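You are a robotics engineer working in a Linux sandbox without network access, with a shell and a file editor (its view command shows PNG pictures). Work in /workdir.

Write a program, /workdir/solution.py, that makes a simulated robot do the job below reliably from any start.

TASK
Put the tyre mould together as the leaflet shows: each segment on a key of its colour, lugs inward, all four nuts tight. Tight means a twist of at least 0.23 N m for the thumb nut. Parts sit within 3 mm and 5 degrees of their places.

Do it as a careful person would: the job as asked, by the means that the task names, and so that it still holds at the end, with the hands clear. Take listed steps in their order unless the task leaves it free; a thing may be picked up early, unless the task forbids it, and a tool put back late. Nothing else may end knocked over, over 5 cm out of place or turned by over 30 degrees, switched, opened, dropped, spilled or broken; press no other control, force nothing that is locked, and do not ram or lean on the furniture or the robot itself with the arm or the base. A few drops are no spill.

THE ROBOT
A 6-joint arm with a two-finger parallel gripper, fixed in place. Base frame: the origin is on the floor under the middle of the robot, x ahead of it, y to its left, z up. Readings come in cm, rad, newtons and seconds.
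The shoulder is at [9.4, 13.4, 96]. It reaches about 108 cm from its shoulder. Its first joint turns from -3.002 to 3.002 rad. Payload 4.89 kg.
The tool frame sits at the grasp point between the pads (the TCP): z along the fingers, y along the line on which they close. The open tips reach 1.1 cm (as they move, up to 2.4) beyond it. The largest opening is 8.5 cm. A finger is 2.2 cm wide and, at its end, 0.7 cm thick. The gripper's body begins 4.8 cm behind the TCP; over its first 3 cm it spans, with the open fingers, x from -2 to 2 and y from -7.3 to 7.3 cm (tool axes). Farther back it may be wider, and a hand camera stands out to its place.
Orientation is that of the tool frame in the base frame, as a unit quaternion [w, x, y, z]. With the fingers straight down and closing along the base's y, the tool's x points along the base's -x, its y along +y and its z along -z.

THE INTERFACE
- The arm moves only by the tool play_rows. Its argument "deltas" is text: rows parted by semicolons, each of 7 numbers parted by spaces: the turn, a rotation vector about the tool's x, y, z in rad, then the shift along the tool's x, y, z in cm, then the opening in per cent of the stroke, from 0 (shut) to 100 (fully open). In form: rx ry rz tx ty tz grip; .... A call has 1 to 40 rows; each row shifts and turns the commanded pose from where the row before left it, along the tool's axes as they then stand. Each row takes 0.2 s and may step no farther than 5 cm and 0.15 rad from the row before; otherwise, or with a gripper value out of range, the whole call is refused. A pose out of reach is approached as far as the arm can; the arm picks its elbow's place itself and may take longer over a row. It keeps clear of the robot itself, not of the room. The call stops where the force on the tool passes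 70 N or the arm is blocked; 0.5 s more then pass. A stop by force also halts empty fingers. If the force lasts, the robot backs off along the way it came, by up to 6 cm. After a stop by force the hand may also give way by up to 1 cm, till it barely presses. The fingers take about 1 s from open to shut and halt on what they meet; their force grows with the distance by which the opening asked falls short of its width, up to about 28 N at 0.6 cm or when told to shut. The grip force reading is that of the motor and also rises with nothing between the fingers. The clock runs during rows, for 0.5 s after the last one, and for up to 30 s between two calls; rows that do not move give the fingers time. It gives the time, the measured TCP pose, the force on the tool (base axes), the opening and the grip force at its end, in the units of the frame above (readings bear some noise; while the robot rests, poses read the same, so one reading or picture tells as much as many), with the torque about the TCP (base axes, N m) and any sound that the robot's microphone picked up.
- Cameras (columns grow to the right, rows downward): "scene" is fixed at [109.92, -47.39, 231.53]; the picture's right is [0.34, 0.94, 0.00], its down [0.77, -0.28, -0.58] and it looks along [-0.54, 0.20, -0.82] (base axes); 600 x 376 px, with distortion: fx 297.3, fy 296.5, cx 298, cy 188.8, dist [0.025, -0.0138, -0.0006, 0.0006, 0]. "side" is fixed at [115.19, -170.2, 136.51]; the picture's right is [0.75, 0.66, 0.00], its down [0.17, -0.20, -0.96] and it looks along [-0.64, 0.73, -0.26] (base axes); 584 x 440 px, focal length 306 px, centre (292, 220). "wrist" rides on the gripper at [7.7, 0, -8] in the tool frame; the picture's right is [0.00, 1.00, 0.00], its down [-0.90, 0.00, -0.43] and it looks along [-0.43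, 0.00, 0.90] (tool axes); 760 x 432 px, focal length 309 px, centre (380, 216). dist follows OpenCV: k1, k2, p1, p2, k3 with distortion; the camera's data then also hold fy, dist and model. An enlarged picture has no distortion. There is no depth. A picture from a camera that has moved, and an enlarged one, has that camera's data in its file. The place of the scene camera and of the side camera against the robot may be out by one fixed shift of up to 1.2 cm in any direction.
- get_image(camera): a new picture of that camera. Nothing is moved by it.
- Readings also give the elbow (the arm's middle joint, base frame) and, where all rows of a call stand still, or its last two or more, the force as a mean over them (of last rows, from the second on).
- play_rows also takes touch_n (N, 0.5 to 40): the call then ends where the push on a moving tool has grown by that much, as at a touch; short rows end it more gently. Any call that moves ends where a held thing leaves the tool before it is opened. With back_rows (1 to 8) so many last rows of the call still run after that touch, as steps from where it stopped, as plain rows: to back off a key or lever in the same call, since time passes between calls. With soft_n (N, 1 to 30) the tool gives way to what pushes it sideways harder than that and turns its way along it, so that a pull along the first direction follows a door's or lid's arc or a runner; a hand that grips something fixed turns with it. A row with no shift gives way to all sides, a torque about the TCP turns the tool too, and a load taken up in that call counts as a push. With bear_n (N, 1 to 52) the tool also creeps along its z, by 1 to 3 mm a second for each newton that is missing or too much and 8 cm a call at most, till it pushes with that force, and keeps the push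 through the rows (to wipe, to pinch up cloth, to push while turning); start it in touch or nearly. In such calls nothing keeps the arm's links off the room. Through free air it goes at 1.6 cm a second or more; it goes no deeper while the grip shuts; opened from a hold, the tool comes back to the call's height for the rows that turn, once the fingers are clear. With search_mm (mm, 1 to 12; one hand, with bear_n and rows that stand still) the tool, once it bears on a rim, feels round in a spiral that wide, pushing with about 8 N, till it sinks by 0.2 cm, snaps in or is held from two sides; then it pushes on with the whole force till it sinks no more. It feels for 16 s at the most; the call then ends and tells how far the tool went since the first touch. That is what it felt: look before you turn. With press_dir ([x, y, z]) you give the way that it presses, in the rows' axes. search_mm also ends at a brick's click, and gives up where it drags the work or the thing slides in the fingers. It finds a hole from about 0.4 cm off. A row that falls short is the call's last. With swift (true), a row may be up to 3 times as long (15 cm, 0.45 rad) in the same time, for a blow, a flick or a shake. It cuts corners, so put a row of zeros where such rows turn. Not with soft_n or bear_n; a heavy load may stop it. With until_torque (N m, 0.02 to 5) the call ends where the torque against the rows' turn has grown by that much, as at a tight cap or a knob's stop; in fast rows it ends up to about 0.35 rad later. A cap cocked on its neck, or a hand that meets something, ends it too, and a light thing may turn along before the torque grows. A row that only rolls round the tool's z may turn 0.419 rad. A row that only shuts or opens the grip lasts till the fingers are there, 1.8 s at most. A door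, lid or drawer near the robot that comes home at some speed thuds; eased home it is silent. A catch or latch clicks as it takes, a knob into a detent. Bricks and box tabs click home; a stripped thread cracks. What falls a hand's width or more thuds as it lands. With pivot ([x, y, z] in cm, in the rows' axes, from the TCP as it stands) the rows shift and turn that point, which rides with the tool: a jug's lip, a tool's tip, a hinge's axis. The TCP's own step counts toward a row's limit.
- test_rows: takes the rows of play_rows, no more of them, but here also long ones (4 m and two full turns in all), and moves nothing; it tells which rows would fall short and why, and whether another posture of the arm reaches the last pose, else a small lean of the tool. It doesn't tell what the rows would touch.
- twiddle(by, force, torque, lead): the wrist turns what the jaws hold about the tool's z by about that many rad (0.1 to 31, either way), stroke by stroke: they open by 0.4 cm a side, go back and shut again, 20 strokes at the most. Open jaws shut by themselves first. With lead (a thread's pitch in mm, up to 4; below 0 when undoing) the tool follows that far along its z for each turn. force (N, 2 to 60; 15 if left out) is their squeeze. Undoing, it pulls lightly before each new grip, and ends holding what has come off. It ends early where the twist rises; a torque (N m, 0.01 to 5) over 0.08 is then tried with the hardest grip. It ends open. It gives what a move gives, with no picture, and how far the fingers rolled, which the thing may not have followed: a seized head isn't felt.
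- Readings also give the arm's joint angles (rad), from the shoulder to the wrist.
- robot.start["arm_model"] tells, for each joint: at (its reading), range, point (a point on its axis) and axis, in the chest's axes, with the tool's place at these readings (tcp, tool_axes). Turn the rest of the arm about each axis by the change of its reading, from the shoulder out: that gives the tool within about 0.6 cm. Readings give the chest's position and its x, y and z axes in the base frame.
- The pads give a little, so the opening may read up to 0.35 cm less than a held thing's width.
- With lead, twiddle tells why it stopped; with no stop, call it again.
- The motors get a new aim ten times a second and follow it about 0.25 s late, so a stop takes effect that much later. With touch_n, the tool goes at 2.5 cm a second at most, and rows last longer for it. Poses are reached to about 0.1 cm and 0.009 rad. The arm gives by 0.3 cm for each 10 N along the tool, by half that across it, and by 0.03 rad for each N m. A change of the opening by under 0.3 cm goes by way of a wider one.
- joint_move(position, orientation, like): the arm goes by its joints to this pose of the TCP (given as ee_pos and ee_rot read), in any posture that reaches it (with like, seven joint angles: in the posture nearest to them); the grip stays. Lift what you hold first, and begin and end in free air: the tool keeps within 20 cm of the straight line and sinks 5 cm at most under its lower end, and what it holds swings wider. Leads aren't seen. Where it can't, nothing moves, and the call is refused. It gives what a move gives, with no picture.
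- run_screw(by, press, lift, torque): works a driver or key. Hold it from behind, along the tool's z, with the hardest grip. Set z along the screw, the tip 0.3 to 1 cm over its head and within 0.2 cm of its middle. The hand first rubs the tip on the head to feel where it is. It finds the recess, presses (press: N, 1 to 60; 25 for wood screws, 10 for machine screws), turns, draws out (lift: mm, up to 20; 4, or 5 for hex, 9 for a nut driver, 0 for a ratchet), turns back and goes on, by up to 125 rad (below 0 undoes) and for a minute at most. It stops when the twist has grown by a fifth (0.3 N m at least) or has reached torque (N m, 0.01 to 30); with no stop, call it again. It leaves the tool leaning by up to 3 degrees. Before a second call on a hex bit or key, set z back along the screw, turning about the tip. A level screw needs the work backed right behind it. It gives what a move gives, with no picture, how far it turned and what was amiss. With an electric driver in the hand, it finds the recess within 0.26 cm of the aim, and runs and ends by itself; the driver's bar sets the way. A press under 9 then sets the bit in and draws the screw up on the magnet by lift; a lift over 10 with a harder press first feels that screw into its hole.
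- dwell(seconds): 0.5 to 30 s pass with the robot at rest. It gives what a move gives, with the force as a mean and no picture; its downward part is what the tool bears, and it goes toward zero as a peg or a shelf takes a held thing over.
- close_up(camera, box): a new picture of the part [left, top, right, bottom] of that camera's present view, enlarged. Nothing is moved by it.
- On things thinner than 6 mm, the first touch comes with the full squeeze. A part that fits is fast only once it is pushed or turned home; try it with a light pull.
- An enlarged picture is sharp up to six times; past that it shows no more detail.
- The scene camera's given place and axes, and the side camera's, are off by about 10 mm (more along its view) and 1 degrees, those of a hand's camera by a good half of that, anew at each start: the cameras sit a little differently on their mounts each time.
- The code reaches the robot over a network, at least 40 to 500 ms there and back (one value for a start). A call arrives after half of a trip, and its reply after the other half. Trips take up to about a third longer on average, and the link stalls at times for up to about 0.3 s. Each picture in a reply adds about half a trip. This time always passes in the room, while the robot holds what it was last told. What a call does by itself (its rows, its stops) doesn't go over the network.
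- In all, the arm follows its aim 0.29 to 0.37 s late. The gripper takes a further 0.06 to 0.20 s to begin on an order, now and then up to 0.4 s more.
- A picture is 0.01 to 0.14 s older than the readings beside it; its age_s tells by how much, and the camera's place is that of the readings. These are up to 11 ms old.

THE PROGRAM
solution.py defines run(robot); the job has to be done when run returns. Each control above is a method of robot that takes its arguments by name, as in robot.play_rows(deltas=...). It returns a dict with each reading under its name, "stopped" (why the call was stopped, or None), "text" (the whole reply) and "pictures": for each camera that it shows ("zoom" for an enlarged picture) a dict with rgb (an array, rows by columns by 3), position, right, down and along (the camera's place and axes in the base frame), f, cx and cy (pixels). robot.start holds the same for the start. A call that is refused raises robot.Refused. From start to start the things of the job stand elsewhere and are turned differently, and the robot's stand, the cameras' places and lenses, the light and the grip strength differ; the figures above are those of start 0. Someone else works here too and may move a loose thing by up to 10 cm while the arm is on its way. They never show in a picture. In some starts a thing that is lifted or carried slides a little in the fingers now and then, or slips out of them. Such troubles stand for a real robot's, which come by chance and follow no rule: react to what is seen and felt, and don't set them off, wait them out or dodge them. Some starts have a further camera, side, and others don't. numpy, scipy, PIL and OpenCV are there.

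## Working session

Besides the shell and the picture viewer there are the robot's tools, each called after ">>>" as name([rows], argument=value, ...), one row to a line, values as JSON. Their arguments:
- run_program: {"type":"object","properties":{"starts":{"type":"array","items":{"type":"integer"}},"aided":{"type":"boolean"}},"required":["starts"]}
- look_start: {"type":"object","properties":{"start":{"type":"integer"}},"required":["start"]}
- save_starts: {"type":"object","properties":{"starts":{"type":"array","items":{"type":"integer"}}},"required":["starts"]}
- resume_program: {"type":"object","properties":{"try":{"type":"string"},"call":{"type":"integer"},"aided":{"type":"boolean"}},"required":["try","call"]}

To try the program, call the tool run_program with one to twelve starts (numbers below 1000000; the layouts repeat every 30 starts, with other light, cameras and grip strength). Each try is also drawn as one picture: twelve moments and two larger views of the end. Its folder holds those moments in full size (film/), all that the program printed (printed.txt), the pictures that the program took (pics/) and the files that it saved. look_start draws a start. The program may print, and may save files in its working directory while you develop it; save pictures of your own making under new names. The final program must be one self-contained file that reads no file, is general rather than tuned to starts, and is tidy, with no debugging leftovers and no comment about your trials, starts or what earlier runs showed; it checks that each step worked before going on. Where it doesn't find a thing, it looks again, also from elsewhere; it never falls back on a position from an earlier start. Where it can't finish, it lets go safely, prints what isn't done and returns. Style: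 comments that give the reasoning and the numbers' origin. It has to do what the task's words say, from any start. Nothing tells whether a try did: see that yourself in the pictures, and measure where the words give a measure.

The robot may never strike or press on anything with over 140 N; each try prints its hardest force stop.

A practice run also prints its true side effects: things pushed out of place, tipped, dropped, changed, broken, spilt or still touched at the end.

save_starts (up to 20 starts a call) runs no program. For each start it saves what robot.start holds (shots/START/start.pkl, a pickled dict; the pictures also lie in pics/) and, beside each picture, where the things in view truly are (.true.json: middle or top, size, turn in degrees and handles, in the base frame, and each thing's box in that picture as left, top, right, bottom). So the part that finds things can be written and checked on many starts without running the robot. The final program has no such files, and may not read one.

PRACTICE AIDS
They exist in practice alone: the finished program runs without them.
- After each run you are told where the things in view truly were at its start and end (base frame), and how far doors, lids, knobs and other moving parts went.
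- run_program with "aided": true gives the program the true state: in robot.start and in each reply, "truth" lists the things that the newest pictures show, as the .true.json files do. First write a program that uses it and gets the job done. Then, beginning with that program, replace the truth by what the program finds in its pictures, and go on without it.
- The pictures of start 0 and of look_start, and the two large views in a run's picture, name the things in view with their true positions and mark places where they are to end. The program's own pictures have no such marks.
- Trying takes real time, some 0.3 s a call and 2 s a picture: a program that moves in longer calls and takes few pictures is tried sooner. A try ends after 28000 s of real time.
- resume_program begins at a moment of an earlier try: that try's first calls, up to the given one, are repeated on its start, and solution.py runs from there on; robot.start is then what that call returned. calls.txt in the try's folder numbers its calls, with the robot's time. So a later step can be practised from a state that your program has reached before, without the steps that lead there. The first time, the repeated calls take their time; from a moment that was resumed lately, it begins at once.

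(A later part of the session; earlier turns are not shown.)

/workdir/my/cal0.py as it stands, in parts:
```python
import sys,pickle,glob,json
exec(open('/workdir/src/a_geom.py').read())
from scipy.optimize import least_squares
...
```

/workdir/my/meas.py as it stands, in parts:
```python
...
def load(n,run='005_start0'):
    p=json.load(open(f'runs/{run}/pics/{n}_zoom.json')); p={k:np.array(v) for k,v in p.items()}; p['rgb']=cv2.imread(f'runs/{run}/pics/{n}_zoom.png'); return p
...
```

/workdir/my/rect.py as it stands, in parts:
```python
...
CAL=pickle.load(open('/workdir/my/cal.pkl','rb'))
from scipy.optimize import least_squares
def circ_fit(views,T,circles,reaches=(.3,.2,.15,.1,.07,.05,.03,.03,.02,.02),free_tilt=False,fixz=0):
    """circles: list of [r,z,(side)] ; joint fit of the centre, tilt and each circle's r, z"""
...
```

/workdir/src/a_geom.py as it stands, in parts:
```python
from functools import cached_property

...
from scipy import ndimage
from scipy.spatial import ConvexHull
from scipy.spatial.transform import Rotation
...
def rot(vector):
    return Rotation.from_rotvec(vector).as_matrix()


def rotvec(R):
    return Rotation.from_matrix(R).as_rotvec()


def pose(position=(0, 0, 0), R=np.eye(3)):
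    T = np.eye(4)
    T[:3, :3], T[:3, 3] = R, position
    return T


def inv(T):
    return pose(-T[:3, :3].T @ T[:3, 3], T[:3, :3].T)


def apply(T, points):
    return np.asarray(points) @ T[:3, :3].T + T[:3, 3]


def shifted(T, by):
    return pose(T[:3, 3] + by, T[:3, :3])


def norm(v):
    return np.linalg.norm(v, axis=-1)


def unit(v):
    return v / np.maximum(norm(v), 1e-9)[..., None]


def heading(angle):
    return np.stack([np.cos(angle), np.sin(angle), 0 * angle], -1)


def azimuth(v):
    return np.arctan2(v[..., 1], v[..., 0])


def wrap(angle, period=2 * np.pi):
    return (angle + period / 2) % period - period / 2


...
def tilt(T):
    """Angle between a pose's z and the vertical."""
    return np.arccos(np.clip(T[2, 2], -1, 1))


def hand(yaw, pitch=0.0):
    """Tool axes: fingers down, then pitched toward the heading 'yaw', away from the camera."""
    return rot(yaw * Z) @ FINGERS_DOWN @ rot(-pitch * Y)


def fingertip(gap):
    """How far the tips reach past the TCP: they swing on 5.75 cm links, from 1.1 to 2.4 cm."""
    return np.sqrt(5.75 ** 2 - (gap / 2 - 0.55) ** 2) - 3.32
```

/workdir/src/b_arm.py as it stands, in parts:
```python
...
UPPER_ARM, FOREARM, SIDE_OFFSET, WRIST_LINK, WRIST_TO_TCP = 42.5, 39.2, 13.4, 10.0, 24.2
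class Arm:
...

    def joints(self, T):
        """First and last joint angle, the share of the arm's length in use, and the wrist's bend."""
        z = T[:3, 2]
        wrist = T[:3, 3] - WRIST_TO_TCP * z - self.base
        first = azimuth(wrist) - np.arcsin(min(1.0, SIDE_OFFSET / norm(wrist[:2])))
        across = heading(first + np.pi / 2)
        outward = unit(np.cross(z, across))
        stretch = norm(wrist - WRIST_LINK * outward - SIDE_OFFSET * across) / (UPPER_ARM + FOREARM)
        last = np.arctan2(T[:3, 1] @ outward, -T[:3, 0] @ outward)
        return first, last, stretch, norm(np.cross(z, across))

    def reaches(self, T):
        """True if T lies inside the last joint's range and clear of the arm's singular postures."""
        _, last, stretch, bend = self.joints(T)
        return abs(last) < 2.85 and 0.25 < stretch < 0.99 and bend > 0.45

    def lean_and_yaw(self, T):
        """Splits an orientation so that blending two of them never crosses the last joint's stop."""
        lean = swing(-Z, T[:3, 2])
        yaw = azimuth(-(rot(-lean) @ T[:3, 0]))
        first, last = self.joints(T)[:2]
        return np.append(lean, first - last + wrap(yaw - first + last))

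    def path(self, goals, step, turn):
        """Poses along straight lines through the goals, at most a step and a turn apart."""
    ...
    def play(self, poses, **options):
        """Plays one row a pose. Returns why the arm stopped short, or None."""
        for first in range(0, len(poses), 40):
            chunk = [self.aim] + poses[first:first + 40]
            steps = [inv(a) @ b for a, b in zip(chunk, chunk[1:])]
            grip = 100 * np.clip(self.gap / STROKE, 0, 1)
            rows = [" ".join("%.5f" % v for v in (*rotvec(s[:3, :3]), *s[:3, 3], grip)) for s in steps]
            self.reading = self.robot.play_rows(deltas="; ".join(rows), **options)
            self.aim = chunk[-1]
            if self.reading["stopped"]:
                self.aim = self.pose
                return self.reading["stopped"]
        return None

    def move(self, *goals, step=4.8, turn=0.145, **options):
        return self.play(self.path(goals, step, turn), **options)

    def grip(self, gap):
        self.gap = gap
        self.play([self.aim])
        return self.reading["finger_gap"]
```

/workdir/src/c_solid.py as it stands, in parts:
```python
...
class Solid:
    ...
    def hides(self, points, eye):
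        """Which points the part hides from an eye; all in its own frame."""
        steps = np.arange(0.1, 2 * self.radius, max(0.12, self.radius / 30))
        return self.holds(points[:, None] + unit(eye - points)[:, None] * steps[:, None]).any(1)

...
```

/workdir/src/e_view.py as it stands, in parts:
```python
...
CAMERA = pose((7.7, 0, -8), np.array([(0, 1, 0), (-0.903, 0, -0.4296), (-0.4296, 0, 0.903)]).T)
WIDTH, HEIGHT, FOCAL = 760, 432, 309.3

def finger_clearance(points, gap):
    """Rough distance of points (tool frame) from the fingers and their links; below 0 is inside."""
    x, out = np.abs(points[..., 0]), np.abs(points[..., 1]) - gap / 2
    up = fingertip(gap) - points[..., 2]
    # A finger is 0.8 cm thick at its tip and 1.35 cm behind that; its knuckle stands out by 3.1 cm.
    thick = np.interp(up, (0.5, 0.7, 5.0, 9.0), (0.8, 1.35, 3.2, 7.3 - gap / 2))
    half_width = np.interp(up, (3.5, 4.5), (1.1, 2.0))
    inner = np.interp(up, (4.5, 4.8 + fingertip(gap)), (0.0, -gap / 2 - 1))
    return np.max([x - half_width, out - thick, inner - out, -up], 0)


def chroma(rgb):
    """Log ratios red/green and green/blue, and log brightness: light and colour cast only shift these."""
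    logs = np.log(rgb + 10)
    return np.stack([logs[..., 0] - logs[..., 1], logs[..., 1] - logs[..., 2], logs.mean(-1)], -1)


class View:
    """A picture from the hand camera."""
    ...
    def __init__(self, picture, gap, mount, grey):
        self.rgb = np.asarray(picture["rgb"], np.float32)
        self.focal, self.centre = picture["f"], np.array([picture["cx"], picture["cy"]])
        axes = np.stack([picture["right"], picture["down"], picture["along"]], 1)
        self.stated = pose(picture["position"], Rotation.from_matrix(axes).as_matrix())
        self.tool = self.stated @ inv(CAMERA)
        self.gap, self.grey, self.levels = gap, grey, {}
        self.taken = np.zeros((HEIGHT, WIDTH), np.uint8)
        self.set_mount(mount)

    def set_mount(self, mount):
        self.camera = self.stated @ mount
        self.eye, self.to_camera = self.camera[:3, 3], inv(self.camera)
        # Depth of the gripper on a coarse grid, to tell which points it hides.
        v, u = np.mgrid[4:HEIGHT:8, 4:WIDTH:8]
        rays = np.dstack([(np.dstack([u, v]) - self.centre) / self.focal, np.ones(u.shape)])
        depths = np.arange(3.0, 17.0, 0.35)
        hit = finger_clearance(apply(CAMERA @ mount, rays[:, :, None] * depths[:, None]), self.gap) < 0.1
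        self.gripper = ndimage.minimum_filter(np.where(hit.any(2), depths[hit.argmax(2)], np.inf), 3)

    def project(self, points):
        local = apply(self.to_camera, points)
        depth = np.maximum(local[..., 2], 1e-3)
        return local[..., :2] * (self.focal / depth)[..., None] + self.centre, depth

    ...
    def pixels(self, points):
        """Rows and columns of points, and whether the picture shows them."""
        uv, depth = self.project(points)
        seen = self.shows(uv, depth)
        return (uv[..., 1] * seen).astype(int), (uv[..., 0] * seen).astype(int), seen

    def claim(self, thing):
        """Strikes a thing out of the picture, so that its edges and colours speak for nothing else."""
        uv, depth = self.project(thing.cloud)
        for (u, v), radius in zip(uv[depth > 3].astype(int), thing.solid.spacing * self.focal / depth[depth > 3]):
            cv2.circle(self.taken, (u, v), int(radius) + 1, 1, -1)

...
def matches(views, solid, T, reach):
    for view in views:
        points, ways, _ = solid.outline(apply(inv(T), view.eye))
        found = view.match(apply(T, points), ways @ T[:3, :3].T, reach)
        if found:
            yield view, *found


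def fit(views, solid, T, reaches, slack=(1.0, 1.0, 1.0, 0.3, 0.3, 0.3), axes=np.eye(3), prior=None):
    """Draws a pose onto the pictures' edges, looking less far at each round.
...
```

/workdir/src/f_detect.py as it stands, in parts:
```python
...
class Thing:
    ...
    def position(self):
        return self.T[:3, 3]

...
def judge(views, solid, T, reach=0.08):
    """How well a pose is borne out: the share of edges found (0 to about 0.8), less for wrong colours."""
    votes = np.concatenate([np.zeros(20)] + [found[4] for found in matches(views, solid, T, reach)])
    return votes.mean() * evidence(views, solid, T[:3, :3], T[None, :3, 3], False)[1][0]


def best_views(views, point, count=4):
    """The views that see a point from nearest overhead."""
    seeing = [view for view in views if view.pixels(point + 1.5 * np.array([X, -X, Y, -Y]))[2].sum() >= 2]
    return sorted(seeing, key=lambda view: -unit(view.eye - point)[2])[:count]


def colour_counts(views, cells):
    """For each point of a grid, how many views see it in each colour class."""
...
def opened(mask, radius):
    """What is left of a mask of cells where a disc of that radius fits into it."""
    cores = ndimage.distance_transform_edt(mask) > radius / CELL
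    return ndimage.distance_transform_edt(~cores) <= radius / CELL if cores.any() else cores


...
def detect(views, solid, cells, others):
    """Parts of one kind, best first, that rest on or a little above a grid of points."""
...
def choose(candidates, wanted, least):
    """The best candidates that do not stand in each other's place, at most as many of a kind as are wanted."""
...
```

View /workdir/my/a.png

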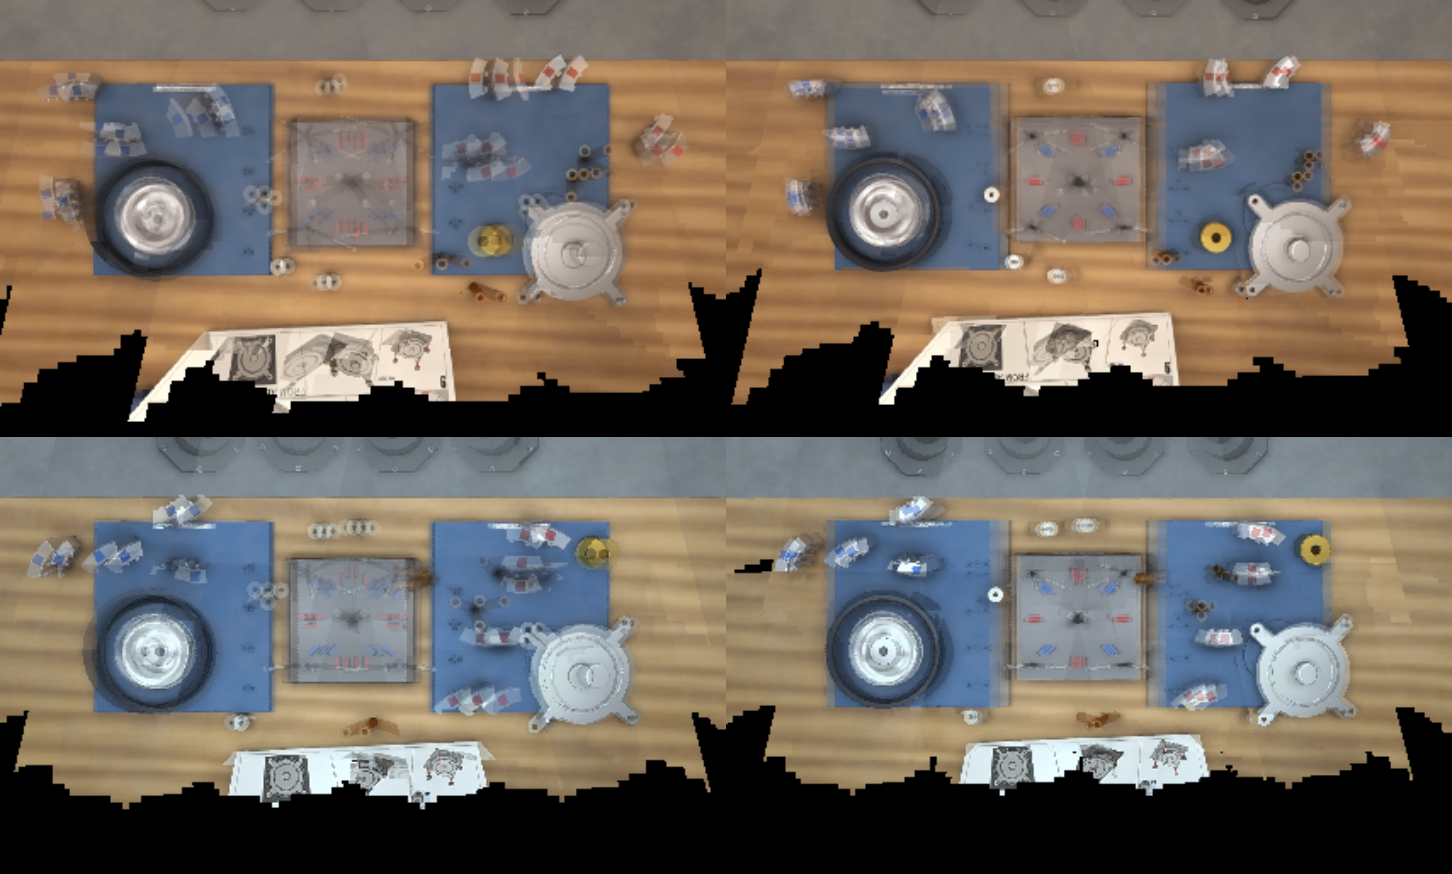

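```bash
cd /workdir; cat > src/g_grasp.py <<'E'


# ----------------------------------------------------------------------------------------
# Choosing grasps
# ----------------------------------------------------------------------------------------
@lru_cache(None)
def hand_points(width, opening):
    """Points (tool frame) round all that the hand sweeps while it shuts from 'opening' to 'width'."""
    def box(xs, ys, z):
        return np.array([(x, side * y, z) for x in xs for y in ys for side in (-1, 1)])

    points = []
    for up in np.append(np.arange(0, 2.2, 0.35), np.arange(2.6, 9.5, 0.6)):
        half_width, outer = finger_size(up, opening)
        inner = width / 2 + 0.15 if up < 6 else 0
        ys = np.linspace(inner, opening / 2 + outer, 7)
        points.append(box(np.linspace(-half_width, half_width, 7 if up == 0 else 3), ys, fingertip(width) - up))
    circle = heading(np.linspace(0, 2 * np.pi, 30))
    points += [4.6 * circle - back * Z for back in np.arange(8, 24, 1.5)]
    # The camera, with 1 cm to spare because its real place differs from the stated one.
    points += [CAMERA[:3, 3] + 2.6 * (np.cos(a) * circle + np.sin(a) * Z) for a in np.linspace(-1.2, 1.5, 7)]
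    return np.vstack(points)


class Grasp:
    """A hold on a part: the pads close along 'across' on a point, with the tips 'depth' past it."""

    def __init__(self, point, along, across, width, depth, cost=0.0, final=True):
        R = np.stack([np.cross(across, along), across, along], 1)
        self.tool = pose(point + (depth - fingertip(width)) * along, R)
        self.width, self.cost, self.final = width, cost, final


def grasps_from_above(radius, angles, height, width, leans=(0, -0.15, 0.15, -0.3, 0.3)):
    """Holds with the tips down to 'height' and the pads closing along a radius of the part's axis."""
    return [Grasp(radius * heading(angle) + (height + 1.1 * abs(np.tan(lean))) * Z,
                  rot(lean * heading(angle)) @ -Z, side * heading(angle), width, 0, 10 * abs(lean) + 3 * abs(angle))
            for angle in np.array(angles, float) for lean in leans for side in (-1, 1)]


def slanted_grasps(point, width, cost, final):
    """Holds that slant between a part's axis and its side, to take it lying and set it down upright."""
    return [Grasp(np.array(point, float), rot(way * slant * Y) @ -Z, side * Y, width, depth, cost - depth, final)
            for slant in np.radians([25, 35, 45, 55, 65]) for way in (-1, 1) for side in (-1, 1)
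            for depth in (-0.1, 0.25, 0.7)]


def segment_grasps():
    holds = []
    for height, cost in ((2.6, 0), (3.2, 2)):
        for grasp in grasps_from_above(7.4, (0, -0.1, 0.1, -0.17, 0.17), height, 2.8, (0, -0.15, 0.15)):
            grasp.tool, grasp.cost = shifted(grasp.tool, -FINE.middle), grasp.cost + cost
            holds.append(grasp)
    # A lying segment has one curved face on the bench; it is held by its outer corners.
    return holds + slanted_grasps((0.6, 0, 0), 6.7, 3, False)


GRASPS = {LOWER: grasps_from_above(0, [0], -0.1, 4.8),
          UPPER: grasps_from_above(0, np.arange(12) * np.pi / 12, -0.45, 4.0),
          CORE: grasps_from_above(0, [0], -0.5, 5.4) + slanted_grasps((0, 0, 0), 5.4, 3, False),
          RING: grasps_from_above(9.44, [0], -0.2, 1.2, [0]),
          COARSE: segment_grasps(),
          FINE: segment_grasps(),
          BUSH: grasps_from_above(0, [0], 0.5, 1.8) + slanted_grasps((0, 0, 0.8), 1.8, 3, True),
          NUT: grasps_from_above(0, [0], -0.1, 2.5, [0]) + slanted_grasps((0, 0, 0.4), 2.5, 3, False)}


def equivalents(solid, T, count=24):
    """The poses that a part's symmetry makes the same as T."""
    if not solid.round:
        return [T]
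    flips = [np.eye(3), rot(np.pi * X)] if solid in (BUSH, CORE) else [np.eye(3)]
    # Counting turns from the horizontal makes sure that a lying part gets a level grip.
    level = azimuth(T[2, :2]) if np.sin(tilt(T)) > 0.05 else 0.0
    return [T @ pose(R=rot((level + angle) * Z) @ flip) for angle in np.arange(count) * 2 * np.pi / count for flip in flips]


class Relief:
    """Heights of everything on the bench, seen from above: the hand comes down on it from there."""
    STEP, SIZE = 0.15, 1000
    # What it costs to come within 0, 0.15, 0.45, 0.9 and 1.8 cm of something.
    MARGINS = ((0, 40), (1, 8), (3, 3), (6, 1), (12, 0.3))

    def __init__(self, centre, heights):
        self.corner, self.heights = centre[:2] - self.STEP * self.SIZE / 2, heights
        self.centre = centre

    def cells(self, points):
        index = np.clip(((points[..., :2] - self.corner) / self.STEP + 0.5).astype(int), 0, self.SIZE - 1)
        return index[..., 1], index[..., 0]

    def with_things(self, things):
        heights = self.heights.copy()
        for thing in things:
            points = apply(thing.T, thing.solid.shell)
            np.maximum.at(heights, self.cells(points), points[:, 2].astype(np.float32))
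        return Relief(self.centre, heights)

    @cached_property
    def widened(self):
        return [cv2.dilate(self.heights, cv2.getStructuringElement(cv2.MORPH_ELLIPSE, (2 * margin + 1,) * 2))
                for margin, _ in self.MARGINS]

    def crowding(self, points):
        """A cost that grows as points come near anything; over 40 they run into it."""
        cells = self.cells(points)
        depths = [(heights[cells] - points[:, 2]).max() + 0.1 for heights in self.widened]
        return sum(cost * np.clip(depth / 0.3, 0, 1) for depth, (_, cost) in zip(depths, self.MARGINS)) + 5 * max(depths[0], 0)
E
python3 - <<'E'
s=open('/workdir/src/e_view.py').read()
a=s.index('def finger_clearance'); b=s.index('def chroma')
s=s[:a]+'''def finger_size(up, gap):
    """Half the width, and the thickness, of a finger with its links, so far up from its tip."""
    # It is 0.8 cm thick at its tip and 1.35 cm behind that; its knuckle stands out by 3.1 cm.
    return np.interp(up, (3.5, 4.5), (1.1, 2.0)), np.interp(up, (0.5, 0.7, 5.0, 9.0), (0.8, 1.35, 3.2, 7.3 - gap / 2))


def finger_clearance(points, gap):
    """Rough distance of points (tool frame) from the fingers and their links; below 0 is inside."""
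    x, out = np.abs(points[..., 0]), np.abs(points[..., 1]) - gap / 2
    up = fingertip(gap) - points[..., 2]
    half_width, thick = finger_size(up, gap)
    inner = np.interp(up, (4.5, 4.8 + fingertip(gap)), (0.0, -gap / 2 - 1))
    return np.max([x - half_width, out - thick, inner - out, -up], 0)


'''+s[b:]
open('/workdir/src/e_view.py','w').write(s)
s=open('/workdir/src/a_geom.py').read()
s=s.replace('import cached_property','import cached_property, lru_cache').replace('from scipy.spatial import ConvexHull','from scipy.optimize import least_squares\nfrom scipy.spatial import ConvexHull')
open('/workdir/src/a_geom.py','w').write(s)

s=open('/workdir/src/b_arm.py').read()
a=s.index('    def joints'); b=s.index('    def lean_and_yaw')
s=s[:a]+'''    def joints(self, T):
        """First and last joint angle, the share of the arm's length in use, the wrist's bend, and its lowest joint."""
        z = T[:3, 2]
        wrist = T[:3, 3] - WRIST_TO_TCP * z - self.base
        first = azimuth(wrist) - np.arcsin(min(1.0, SIDE_OFFSET / norm(wrist[:2])))
        across = heading(first + np.pi / 2)
        outward = unit(np.cross(z, across))
        forearm_end = wrist - WRIST_LINK * outward
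        stretch = norm(forearm_end - SIDE_OFFSET * across) / (UPPER_ARM + FOREARM)
        last = np.arctan2(T[:3, 1] @ outward, -T[:3, 0] @ outward)
        return first, last, stretch, norm(np.cross(z, across)), self.base[2] + min(wrist[2], forearm_end[2])

    def reaches(self, T):
        """True if T lies inside the last joint's range and clear of the arm's singular postures."""
        _, last, stretch, bend, _ = self.joints(T)
        return abs(last) < 2.85 and 0.25 < stretch < 0.99 and bend > 0.45

'''+s[b:]
a=s.index('            if self.reading["stopped"]:'); 
s=s[:a]+'''            if self.reading["stopped"]:
                self.aim = self.nearest(chunk)
                return self.reading["stopped"]
        return None

    def nearest(self, poses):
        """Where on the rows' line the tool has stopped: that is where the robot leaves its aim."""
        between = [shifted(a @ pose(R=rot(share * rotvec(a[:3, :3].T @ b[:3, :3]))), share * (b[:3, 3] - a[:3, 3]))
                   for a, b in zip(poses, poses[1:]) for share in np.linspace(0, 1, 41)]
        here = self.pose
        return min(between, key=lambda T: norm(T[:3, 3] - here[:3, 3]) + 3 * np.linalg.norm(T[:3, :3] - here[:3, :3]))

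    def move(self, *goals, step=4.8, turn=0.145, **options):
        return self.play(self.path(goals, step, turn), **options)

    def settle(self, goal, within=0.04):
        """Brings the measured pose to a goal in free air; a plain move leaves it off by up to 0.3 cm."""
        self.move(goal)
        for _ in range(4):
            error = inv(self.pose) @ goal
            if norm(error[:3, 3]) < within and norm(rotvec(error[:3, :3])) < 0.1 * within:
                break
            self.play([self.aim @ error])
        self.aim = goal

    def grip(self, gap):
        self.gap = gap
        self.play([self.aim])
        return self.reading["finger_gap"]
'''
open('/workdir/src/b_arm.py','w').write(s)
E
cat > src/h_eyes.py <<'E'


# ----------------------------------------------------------------------------------------
# Looking at the bench
# ----------------------------------------------------------------------------------------
class Trouble(Exception):
    """A step did not go as planned."""


KEYS = 7.67 * heading(np.arange(8) * np.pi / 4) + 0.3 * Z
BED_THICKNESS, BOARD_THICKNESS = 1.8, 0.8
COUNTS = {RING: 1, UPPER: 1, LOWER: 1, CORE: 1, COARSE: 4, FINE: 4, BUSH: 4, NUT: 4}
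# Rounds of a fit: from a seed within about 0.4 cm, and from a pose known to about 0.15 cm.
WIDE_FIT = (0.4, 0.3, 0.25, 0.2, 0.15, 0.1, 0.07, 0.05, 0.04, 0.03, 0.03)
CLOSE_FIT = WIDE_FIT[4:]
FLAT = (1.0, 1.0, 0.03, 0.001, 0.001, 0.1)


def find_keys(view, pixels_per_cm):
    """The bed's pose and its keys' pixels, from the octagon of red and blue spots; None if it isn't there."""
    small = cv2.GaussianBlur(view.rgb, (0, 0), 0.7)
    around = cv2.medianBlur(small.clip(0, 255).astype(np.uint8), int(2 * pixels_per_cm) * 2 + 1)
    a, b, _ = np.moveaxis(chroma(small) - chroma(around.astype(np.float32)), -1, 0)
    spots, slopes = [], []
    for mask in (a > 0.35, (a < -0.12) & (b < -0.25)):
        _, _, stats, centres = cv2.connectedComponentsWithStats(mask.astype(np.uint8))
        area = stats[:, cv2.CC_STAT_AREA] / pixels_per_cm ** 2
        spots.append(centres[(area > 0.4) & (area < 6)] + 0.5)
        rays = np.column_stack([(spots[-1] - view.centre) / view.focal, np.ones(len(spots[-1]))]) @ view.camera[:3, :3].T
        slopes.append(rays / -rays[:, 2:])
    best = None
    # Any two red spots may be opposite keys; how far apart they look gives the bed's depth.
    for p, q in combinations(slopes[0], 2) if len(slopes[1]) else ():
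        depth = 2 * KEYS[0, 0] / norm(p - q)
        bed = pose(view.eye + depth * (p + q) / 2 - 0.3 * Z, rot(azimuth(p - q) * Z))
        misses = [norm(view.eye + depth * slopes[k % 2] - key) for k, key in enumerate(apply(bed, KEYS))]
        count = sum(miss.min() < 0.9 for miss in misses)
        if count >= 7 and 0.6 < view.focal / depth / pixels_per_cm < 1.7 and (best is None or count > best[0]):
            best = count, bed, [spots[k % 2][miss.argmin()] for k, miss in enumerate(misses) if miss.min() < 0.9]
    return best and best[1:]


class Eyes:
    """Takes pictures with the hand camera, and keeps what is known of the bench."""

    def __init__(self, robot, arm):
        self.robot, self.arm = robot, arm
        self.mount, self.grey = np.eye(4), np.zeros(3)
        self.bed = self.cells = self.ground = self.free = None
        self.loose, self.fitted = [], []

    @property
    def bench(self):
        return self.bed.position[2] - BED_THICKNESS

    @property
    def mould(self):
        return [self.bed] + [Thing(solid, self.bed.T @ place) for solid, place in self.fitted]

    def relief(self, without=None):
        return self.ground.with_things([thing for thing in self.mould + self.loose if thing is not without])

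    def look(self, point=None, radius=None):
        """A picture from where the hand is, enlarged to a radius about a point if those are given."""
        if point is None:
            picture = self.robot.get_image(camera="wrist")["pictures"]["wrist"]
        else:
            x, y, depth = apply(inv(self.arm.pose @ CAMERA @ self.mount), point)
            size = np.array([WIDTH, HEIGHT]) / 2
            half = size * np.clip(radius * FOCAL / depth / size[1], 1 / 6, 1)
            centre = np.clip(size + FOCAL * np.array([x, y]) / depth, half, 2 * size - half)
            box = [int(value) for value in (*(centre - half), *(centre + half))]
            picture = self.robot.close_up(camera="wrist", box=box)["pictures"]["zoom"]
        return View(picture, self.arm.reading["finger_gap"], self.mount, self.grey)

    def go_and_face(self, point, yaw, pitch, distance):
        """Aims the camera at a point, which comes to lie just above the fingers in the picture."""
        R = hand(yaw, pitch)
        T = pose(point - R @ (CAMERA[:3, 3] + distance * rot(0.1 * Y) @ CAMERA[:3, 2]), R)
        if not self.arm.reaches(T):
            T = pose(T[:3, 3], hand(azimuth(point - self.arm.base), pitch)) if abs(self.arm.joints(T)[1]) > 2.85 else T
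            outward = np.sign(0.5 - self.arm.joints(T)[2]) * heading(azimuth(T[:3, 3] - self.arm.base))
            T = next(filter(self.arm.reaches, (shifted(T, k * outward) for k in range(60))), self.arm.aim)
        self.arm.move(T, T, step=12, turn=0.4, swift=True)

    def find_bed(self):
        """Looks down on the room round the robot, from ever wider angles, until the keys show."""
        start = self.arm.pose[:3, 3] - self.arm.base
        for turn in (0.4, -0.4, 1.2, -1.2, 0.8, 0.0, 2.0, -2.0):
            angle = azimuth(start) + turn
            self.arm.move(pose(self.arm.base + 50 * heading(angle) + start[2] * Z, hand(angle, -0.3)))
            view = self.look()
            for pixels_per_cm in (7, 4):
                found = find_keys(view, pixels_per_cm)
                if found:
                    return found[0]
        raise Trouble("the bed was not found")

    def calibrate(self, bed):
        """Sees the bed from four sides, and solves for the camera's true mount and the bed's pose together."""
        views, sightings = [], []
        for yaw, pitch, distance in ((-1.7, 0, 26), (0, -0.35, 28), (0.9, 0.35, 28), (1.9, 0, 26)):
            self.go_and_face(bed[:3, 3], azimuth(bed[:3, 3] - self.arm.base) + yaw, pitch, distance)
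            view = self.look(bed[:3, 3], 13.5)
            views.append(view)
            found = find_keys(view, view.focal / distance)
            if found:
                seen = pose(found[0][:3, 3], rot(wrap(azimuth(found[0][:3, 0]) - azimuth(bed[:3, 0]), np.pi / 2) * Z) @ bed[:3, :3])
                keys = view.project(apply(seen, KEYS))[0]
                sightings += [(view, KEYS[norm(keys - spot).argmin()], spot) for spot in found[1]]
        if len(sightings) < 21:
            raise Trouble("the keys were not seen from enough sides")

        def adjust(step):
            mount = self.mount @ pose(step[4:7], rot(step[7:]))
            for view in views:
                view.set_mount(mount)
            return mount, pose(bed[:3, 3] + step[:3], rot(step[3] * Z) @ bed[:3, :3])

        def misses(step):
            moved = adjust(step)[1]
            return np.concatenate([view.project(apply(moved, key))[0] - spot for view, key, spot in sightings])

        self.mount, bed = adjust(least_squares(misses, np.zeros(10), loss="soft_l1").x)
        for reach in CLOSE_FIT + (0.02, 0.02):
            H, g = np.eye(10), np.zeros(10)
            for view, points, motion, error, votes, sigma in matches(views, BED, bed, reach):
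                local = motion @ view.camera[:3, :3]
                J = np.column_stack([motion, np.cross(points - bed[:3, 3], motion)[:, 2],
                                     -local, -np.cross(apply(view.to_camera, points), local)])
                H, g = H + J.T * (votes / sigma ** 2) @ J, g + J.T * (votes / sigma ** 2) @ error
            self.mount, bed = adjust(np.linalg.solve(H, g))
        if fit(views, BED, bed, [0.03], FLAT)[1] < 0.35:
            raise Trouble("the camera could not be calibrated")
        plain = apply(bed, 4 * heading(np.arange(40.0)))
        self.grey = np.median(np.vstack([chroma(view.rgb[view.pixels(plain)[:2]]) for view in views[1:2]]), 0)
        self.bed = Thing(BED, bed)
        # The bed stands square to the bench, whose front is the side that faces the robot.
        toward = azimuth(bed[:3, 3] - self.arm.base)
        self.frame = pose(bed[:3, 3] - BED_THICKNESS * Z, rot((toward + wrap(azimuth(bed[:3, 0]) - toward, np.pi / 2)) * Z))
        across, along = np.mgrid[-36:39:CELL, -69:72:CELL]
        self.cells = apply(self.frame, np.dstack([across, along, 0 * along]))

    def survey(self, offset=0.0):
        """Pictures of the whole bench from two rows of places, 36 cm above it."""
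        views = []
        for across, along in ((-13, 14), (-13, 41), (14, 41), (14, 14), (14, -13), (14, -40), (-13, -40), (-13, -13)):
            point = apply(self.frame, (across + offset, along + offset, 0))
            self.go_and_face(point, azimuth(self.frame[:3, 0]), -0.25 + 0.02 * offset, 36)
            views.append(self.look())
        return views

    def take_stock(self, views, cells):
        """Brings the list of loose parts up to date with new pictures."""
        for thing in self.mould:
            for view in views:
                view.claim(thing)
        for kinds in ((RING,), (UPPER,), (LOWER,), (CORE,), (COARSE, FINE), (BUSH,), (NUT,)):
            for thing in [thing for thing in self.loose if thing.solid in kinds]:
                near = best_views(views, thing.position)
                if len(near) > 1 and judge(near, thing.solid, thing.T, 0.15) < 0.15:
                    self.loose.remove(thing)
                else:
                    for view in views:
                        view.claim(thing)
            wanted = {solid: COUNTS[solid] - sum(thing.solid is solid for thing in self.mould + self.loose) for solid in kinds}
            found = [thing for solid in kinds if wanted[solid] > 0
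                     for thing in detect(views, solid, cells, self.mould + self.loose)]
            for thing in choose(found, wanted, 0.2):
                self.loose.append(thing)
                for view in views:
                    view.claim(thing)
                log("found", thing.solid.name, thing.position, "tilt %.0f score %.2f" % (np.degrees(tilt(thing.T)), thing.score))  #dbg

    def map_ground(self, views):
        """Heights of the bench and of what else is on it: two boards, the leaflet's stand, rags."""
        counts = colour_counts(views, self.cells + 0.4 * Z)
        wood, board = (counts[..., colour] > 0.5 * counts[..., :TAKEN].sum(2) for colour in (WOOD, BOARD))

        def hull(mask):
            corners = cv2.convexHull(cv2.findNonZero(mask.astype(np.uint8)))
            return cv2.fillConvexPoly(np.zeros(mask.shape, np.uint8), corners, 1) > 0

        on_bench = hull(opened(wood, 1.5))
        heights = np.zeros(wood.shape, np.float32)
        # Parts hide some of each board, so it is taken as the rectangle round its blue.
        patches, count = ndimage.label(opened(board, 0.6))
        for patch in (patches == k + 1 for k in range(count)):
            if patch.sum() * CELL ** 2 > 150:
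                corners = cv2.boxPoints(cv2.minAreaRect(cv2.findNonZero(patch.astype(np.uint8))))
                cv2.fillConvexPoly(heights, np.round(corners).astype(int), BOARD_THICKNESS)
        # Whatever is wide and hides the bench is taken to rise at 45 degrees from its border.
        clutter = opened(counts[..., WOOD:].sum(2) <= 0.2 * counts.sum(2), 3)
        heights = np.maximum(heights, on_bench * np.minimum(CELL * ndimage.distance_transform_edt(clutter), 10))
        self.free = ndimage.distance_transform_edt(on_bench & ~clutter) > 7 / CELL
        self.ground = Relief(self.bed.position, None)
        y, x = np.mgrid[:Relief.SIZE, :Relief.SIZE] * Relief.STEP + self.ground.corner[::-1, None, None]
        local = apply(inv(self.frame), np.dstack([x, y, 0 * x]))[..., :2] - apply(inv(self.frame), self.cells[0, 0])[:2]
        self.ground.heights = self.bench + cv2.remap(heights, (local[..., ::-1] / CELL).astype(np.float32), None, cv2.INTER_NEAREST)
        self.ground.heights = self.ground.heights.astype(np.float32)
E
python3 - <<'E'
s=open('/workdir/src/a_geom.py').read()
s=s.replace('lru_cache\n','lru_cache\nfrom itertools import combinations\n',1)
open('/workdir/src/a_geom.py','w').write(s)
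s=open('/workdir/src/e_view.py').read()
a=s.index('        self.set_mount(mount)'); b=s.index('    def project')
s=s[:a]+'''        self.set_mount(mount)

    def set_mount(self, mount):
        self.camera = self.stated @ mount
        self.eye, self.to_camera = self.camera[:3, 3], inv(self.camera)

    @cached_property
    def gripper(self):
        """Depth of the gripper on a coarse grid, to tell which points it hides."""
        v, u = np.mgrid[4:HEIGHT:8, 4:WIDTH:8]
        rays = np.dstack([(np.dstack([u, v]) - self.centre) / self.focal, np.ones(u.shape)])
        depths = np.arange(3.0, 17.0, 0.35)
        hit = finger_clearance(apply(inv(self.tool) @ self.camera, rays[:, :, None] * depths[:, None]), self.gap) < 0.1
        return ndimage.minimum_filter(np.where(hit.any(2), depths[hit.argmax(2)], np.inf), 3)

'''+s[b:]
open('/workdir/src/e_view.py','w').write(s)
E
python3 - <<'E'
exec(open('/workdir/my/dev.py').read())
import cProfile,pstats
CAL=pickle.load(open('my/cal.pkl','rb'))
for s in CAL:
    M,B=CAL[s]; d=pickle.load(open(f'runs/009_start{s}/data.pkl','rb'))
    out=[]
    for p,dist in zip(d['cal']+d['survey'][:1]+d['survey'][3:5],(25,28,27,25,44,44,44)):
        v=View(p,8.5,np.eye(4),0); f=find_keys(v,v.focal/dist); out.append(f and (len(f[1]),round(float(norm(f[0][:3,3]-B[:3,3])),1)))
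    print(s,out)
E
```

```text
0 [(8, 1.2), (8, 1.2), (8, 1.2), (8, 1.2), (7, 1.7), (8, 1.3), (8, 1.3)]
11 [(8, 1.6), (8, 1.6), (8, 1.7), (8, 1.7), (7, 1.7), (8, 1.6), (8, 1.6)]
17 [(8, 0.9), (8, 1.0), (8, 1.0), (8, 1.0), None, (8, 1.1), (8, 0.9)]
21 [(8, 0.4), (8, 0.4), (8, 0.5), (8, 0.5), None, (8, 0.5), (8, 0.5)]
28 [(8, 1.9), (8, 1.9), (8, 2.0), (8, 1.9), None, (8, 1.9), (8, 1.8)]
29 [(8, 1.4), (8, 1.3), (8, 1.4), (8, 1.4), (7, 1.3), (8, 1.5), (8, 1.4)]
3 [(8, 0.9), (8, 0.9), (8, 0.9), (8, 0.9), None, (8, 1.2), (8, 0.9)]
6 [(8, 1.3), (8, 1.1), (8, 1.3), (8, 1.3), None, (8, 1.1), (8, 1.0)]
```

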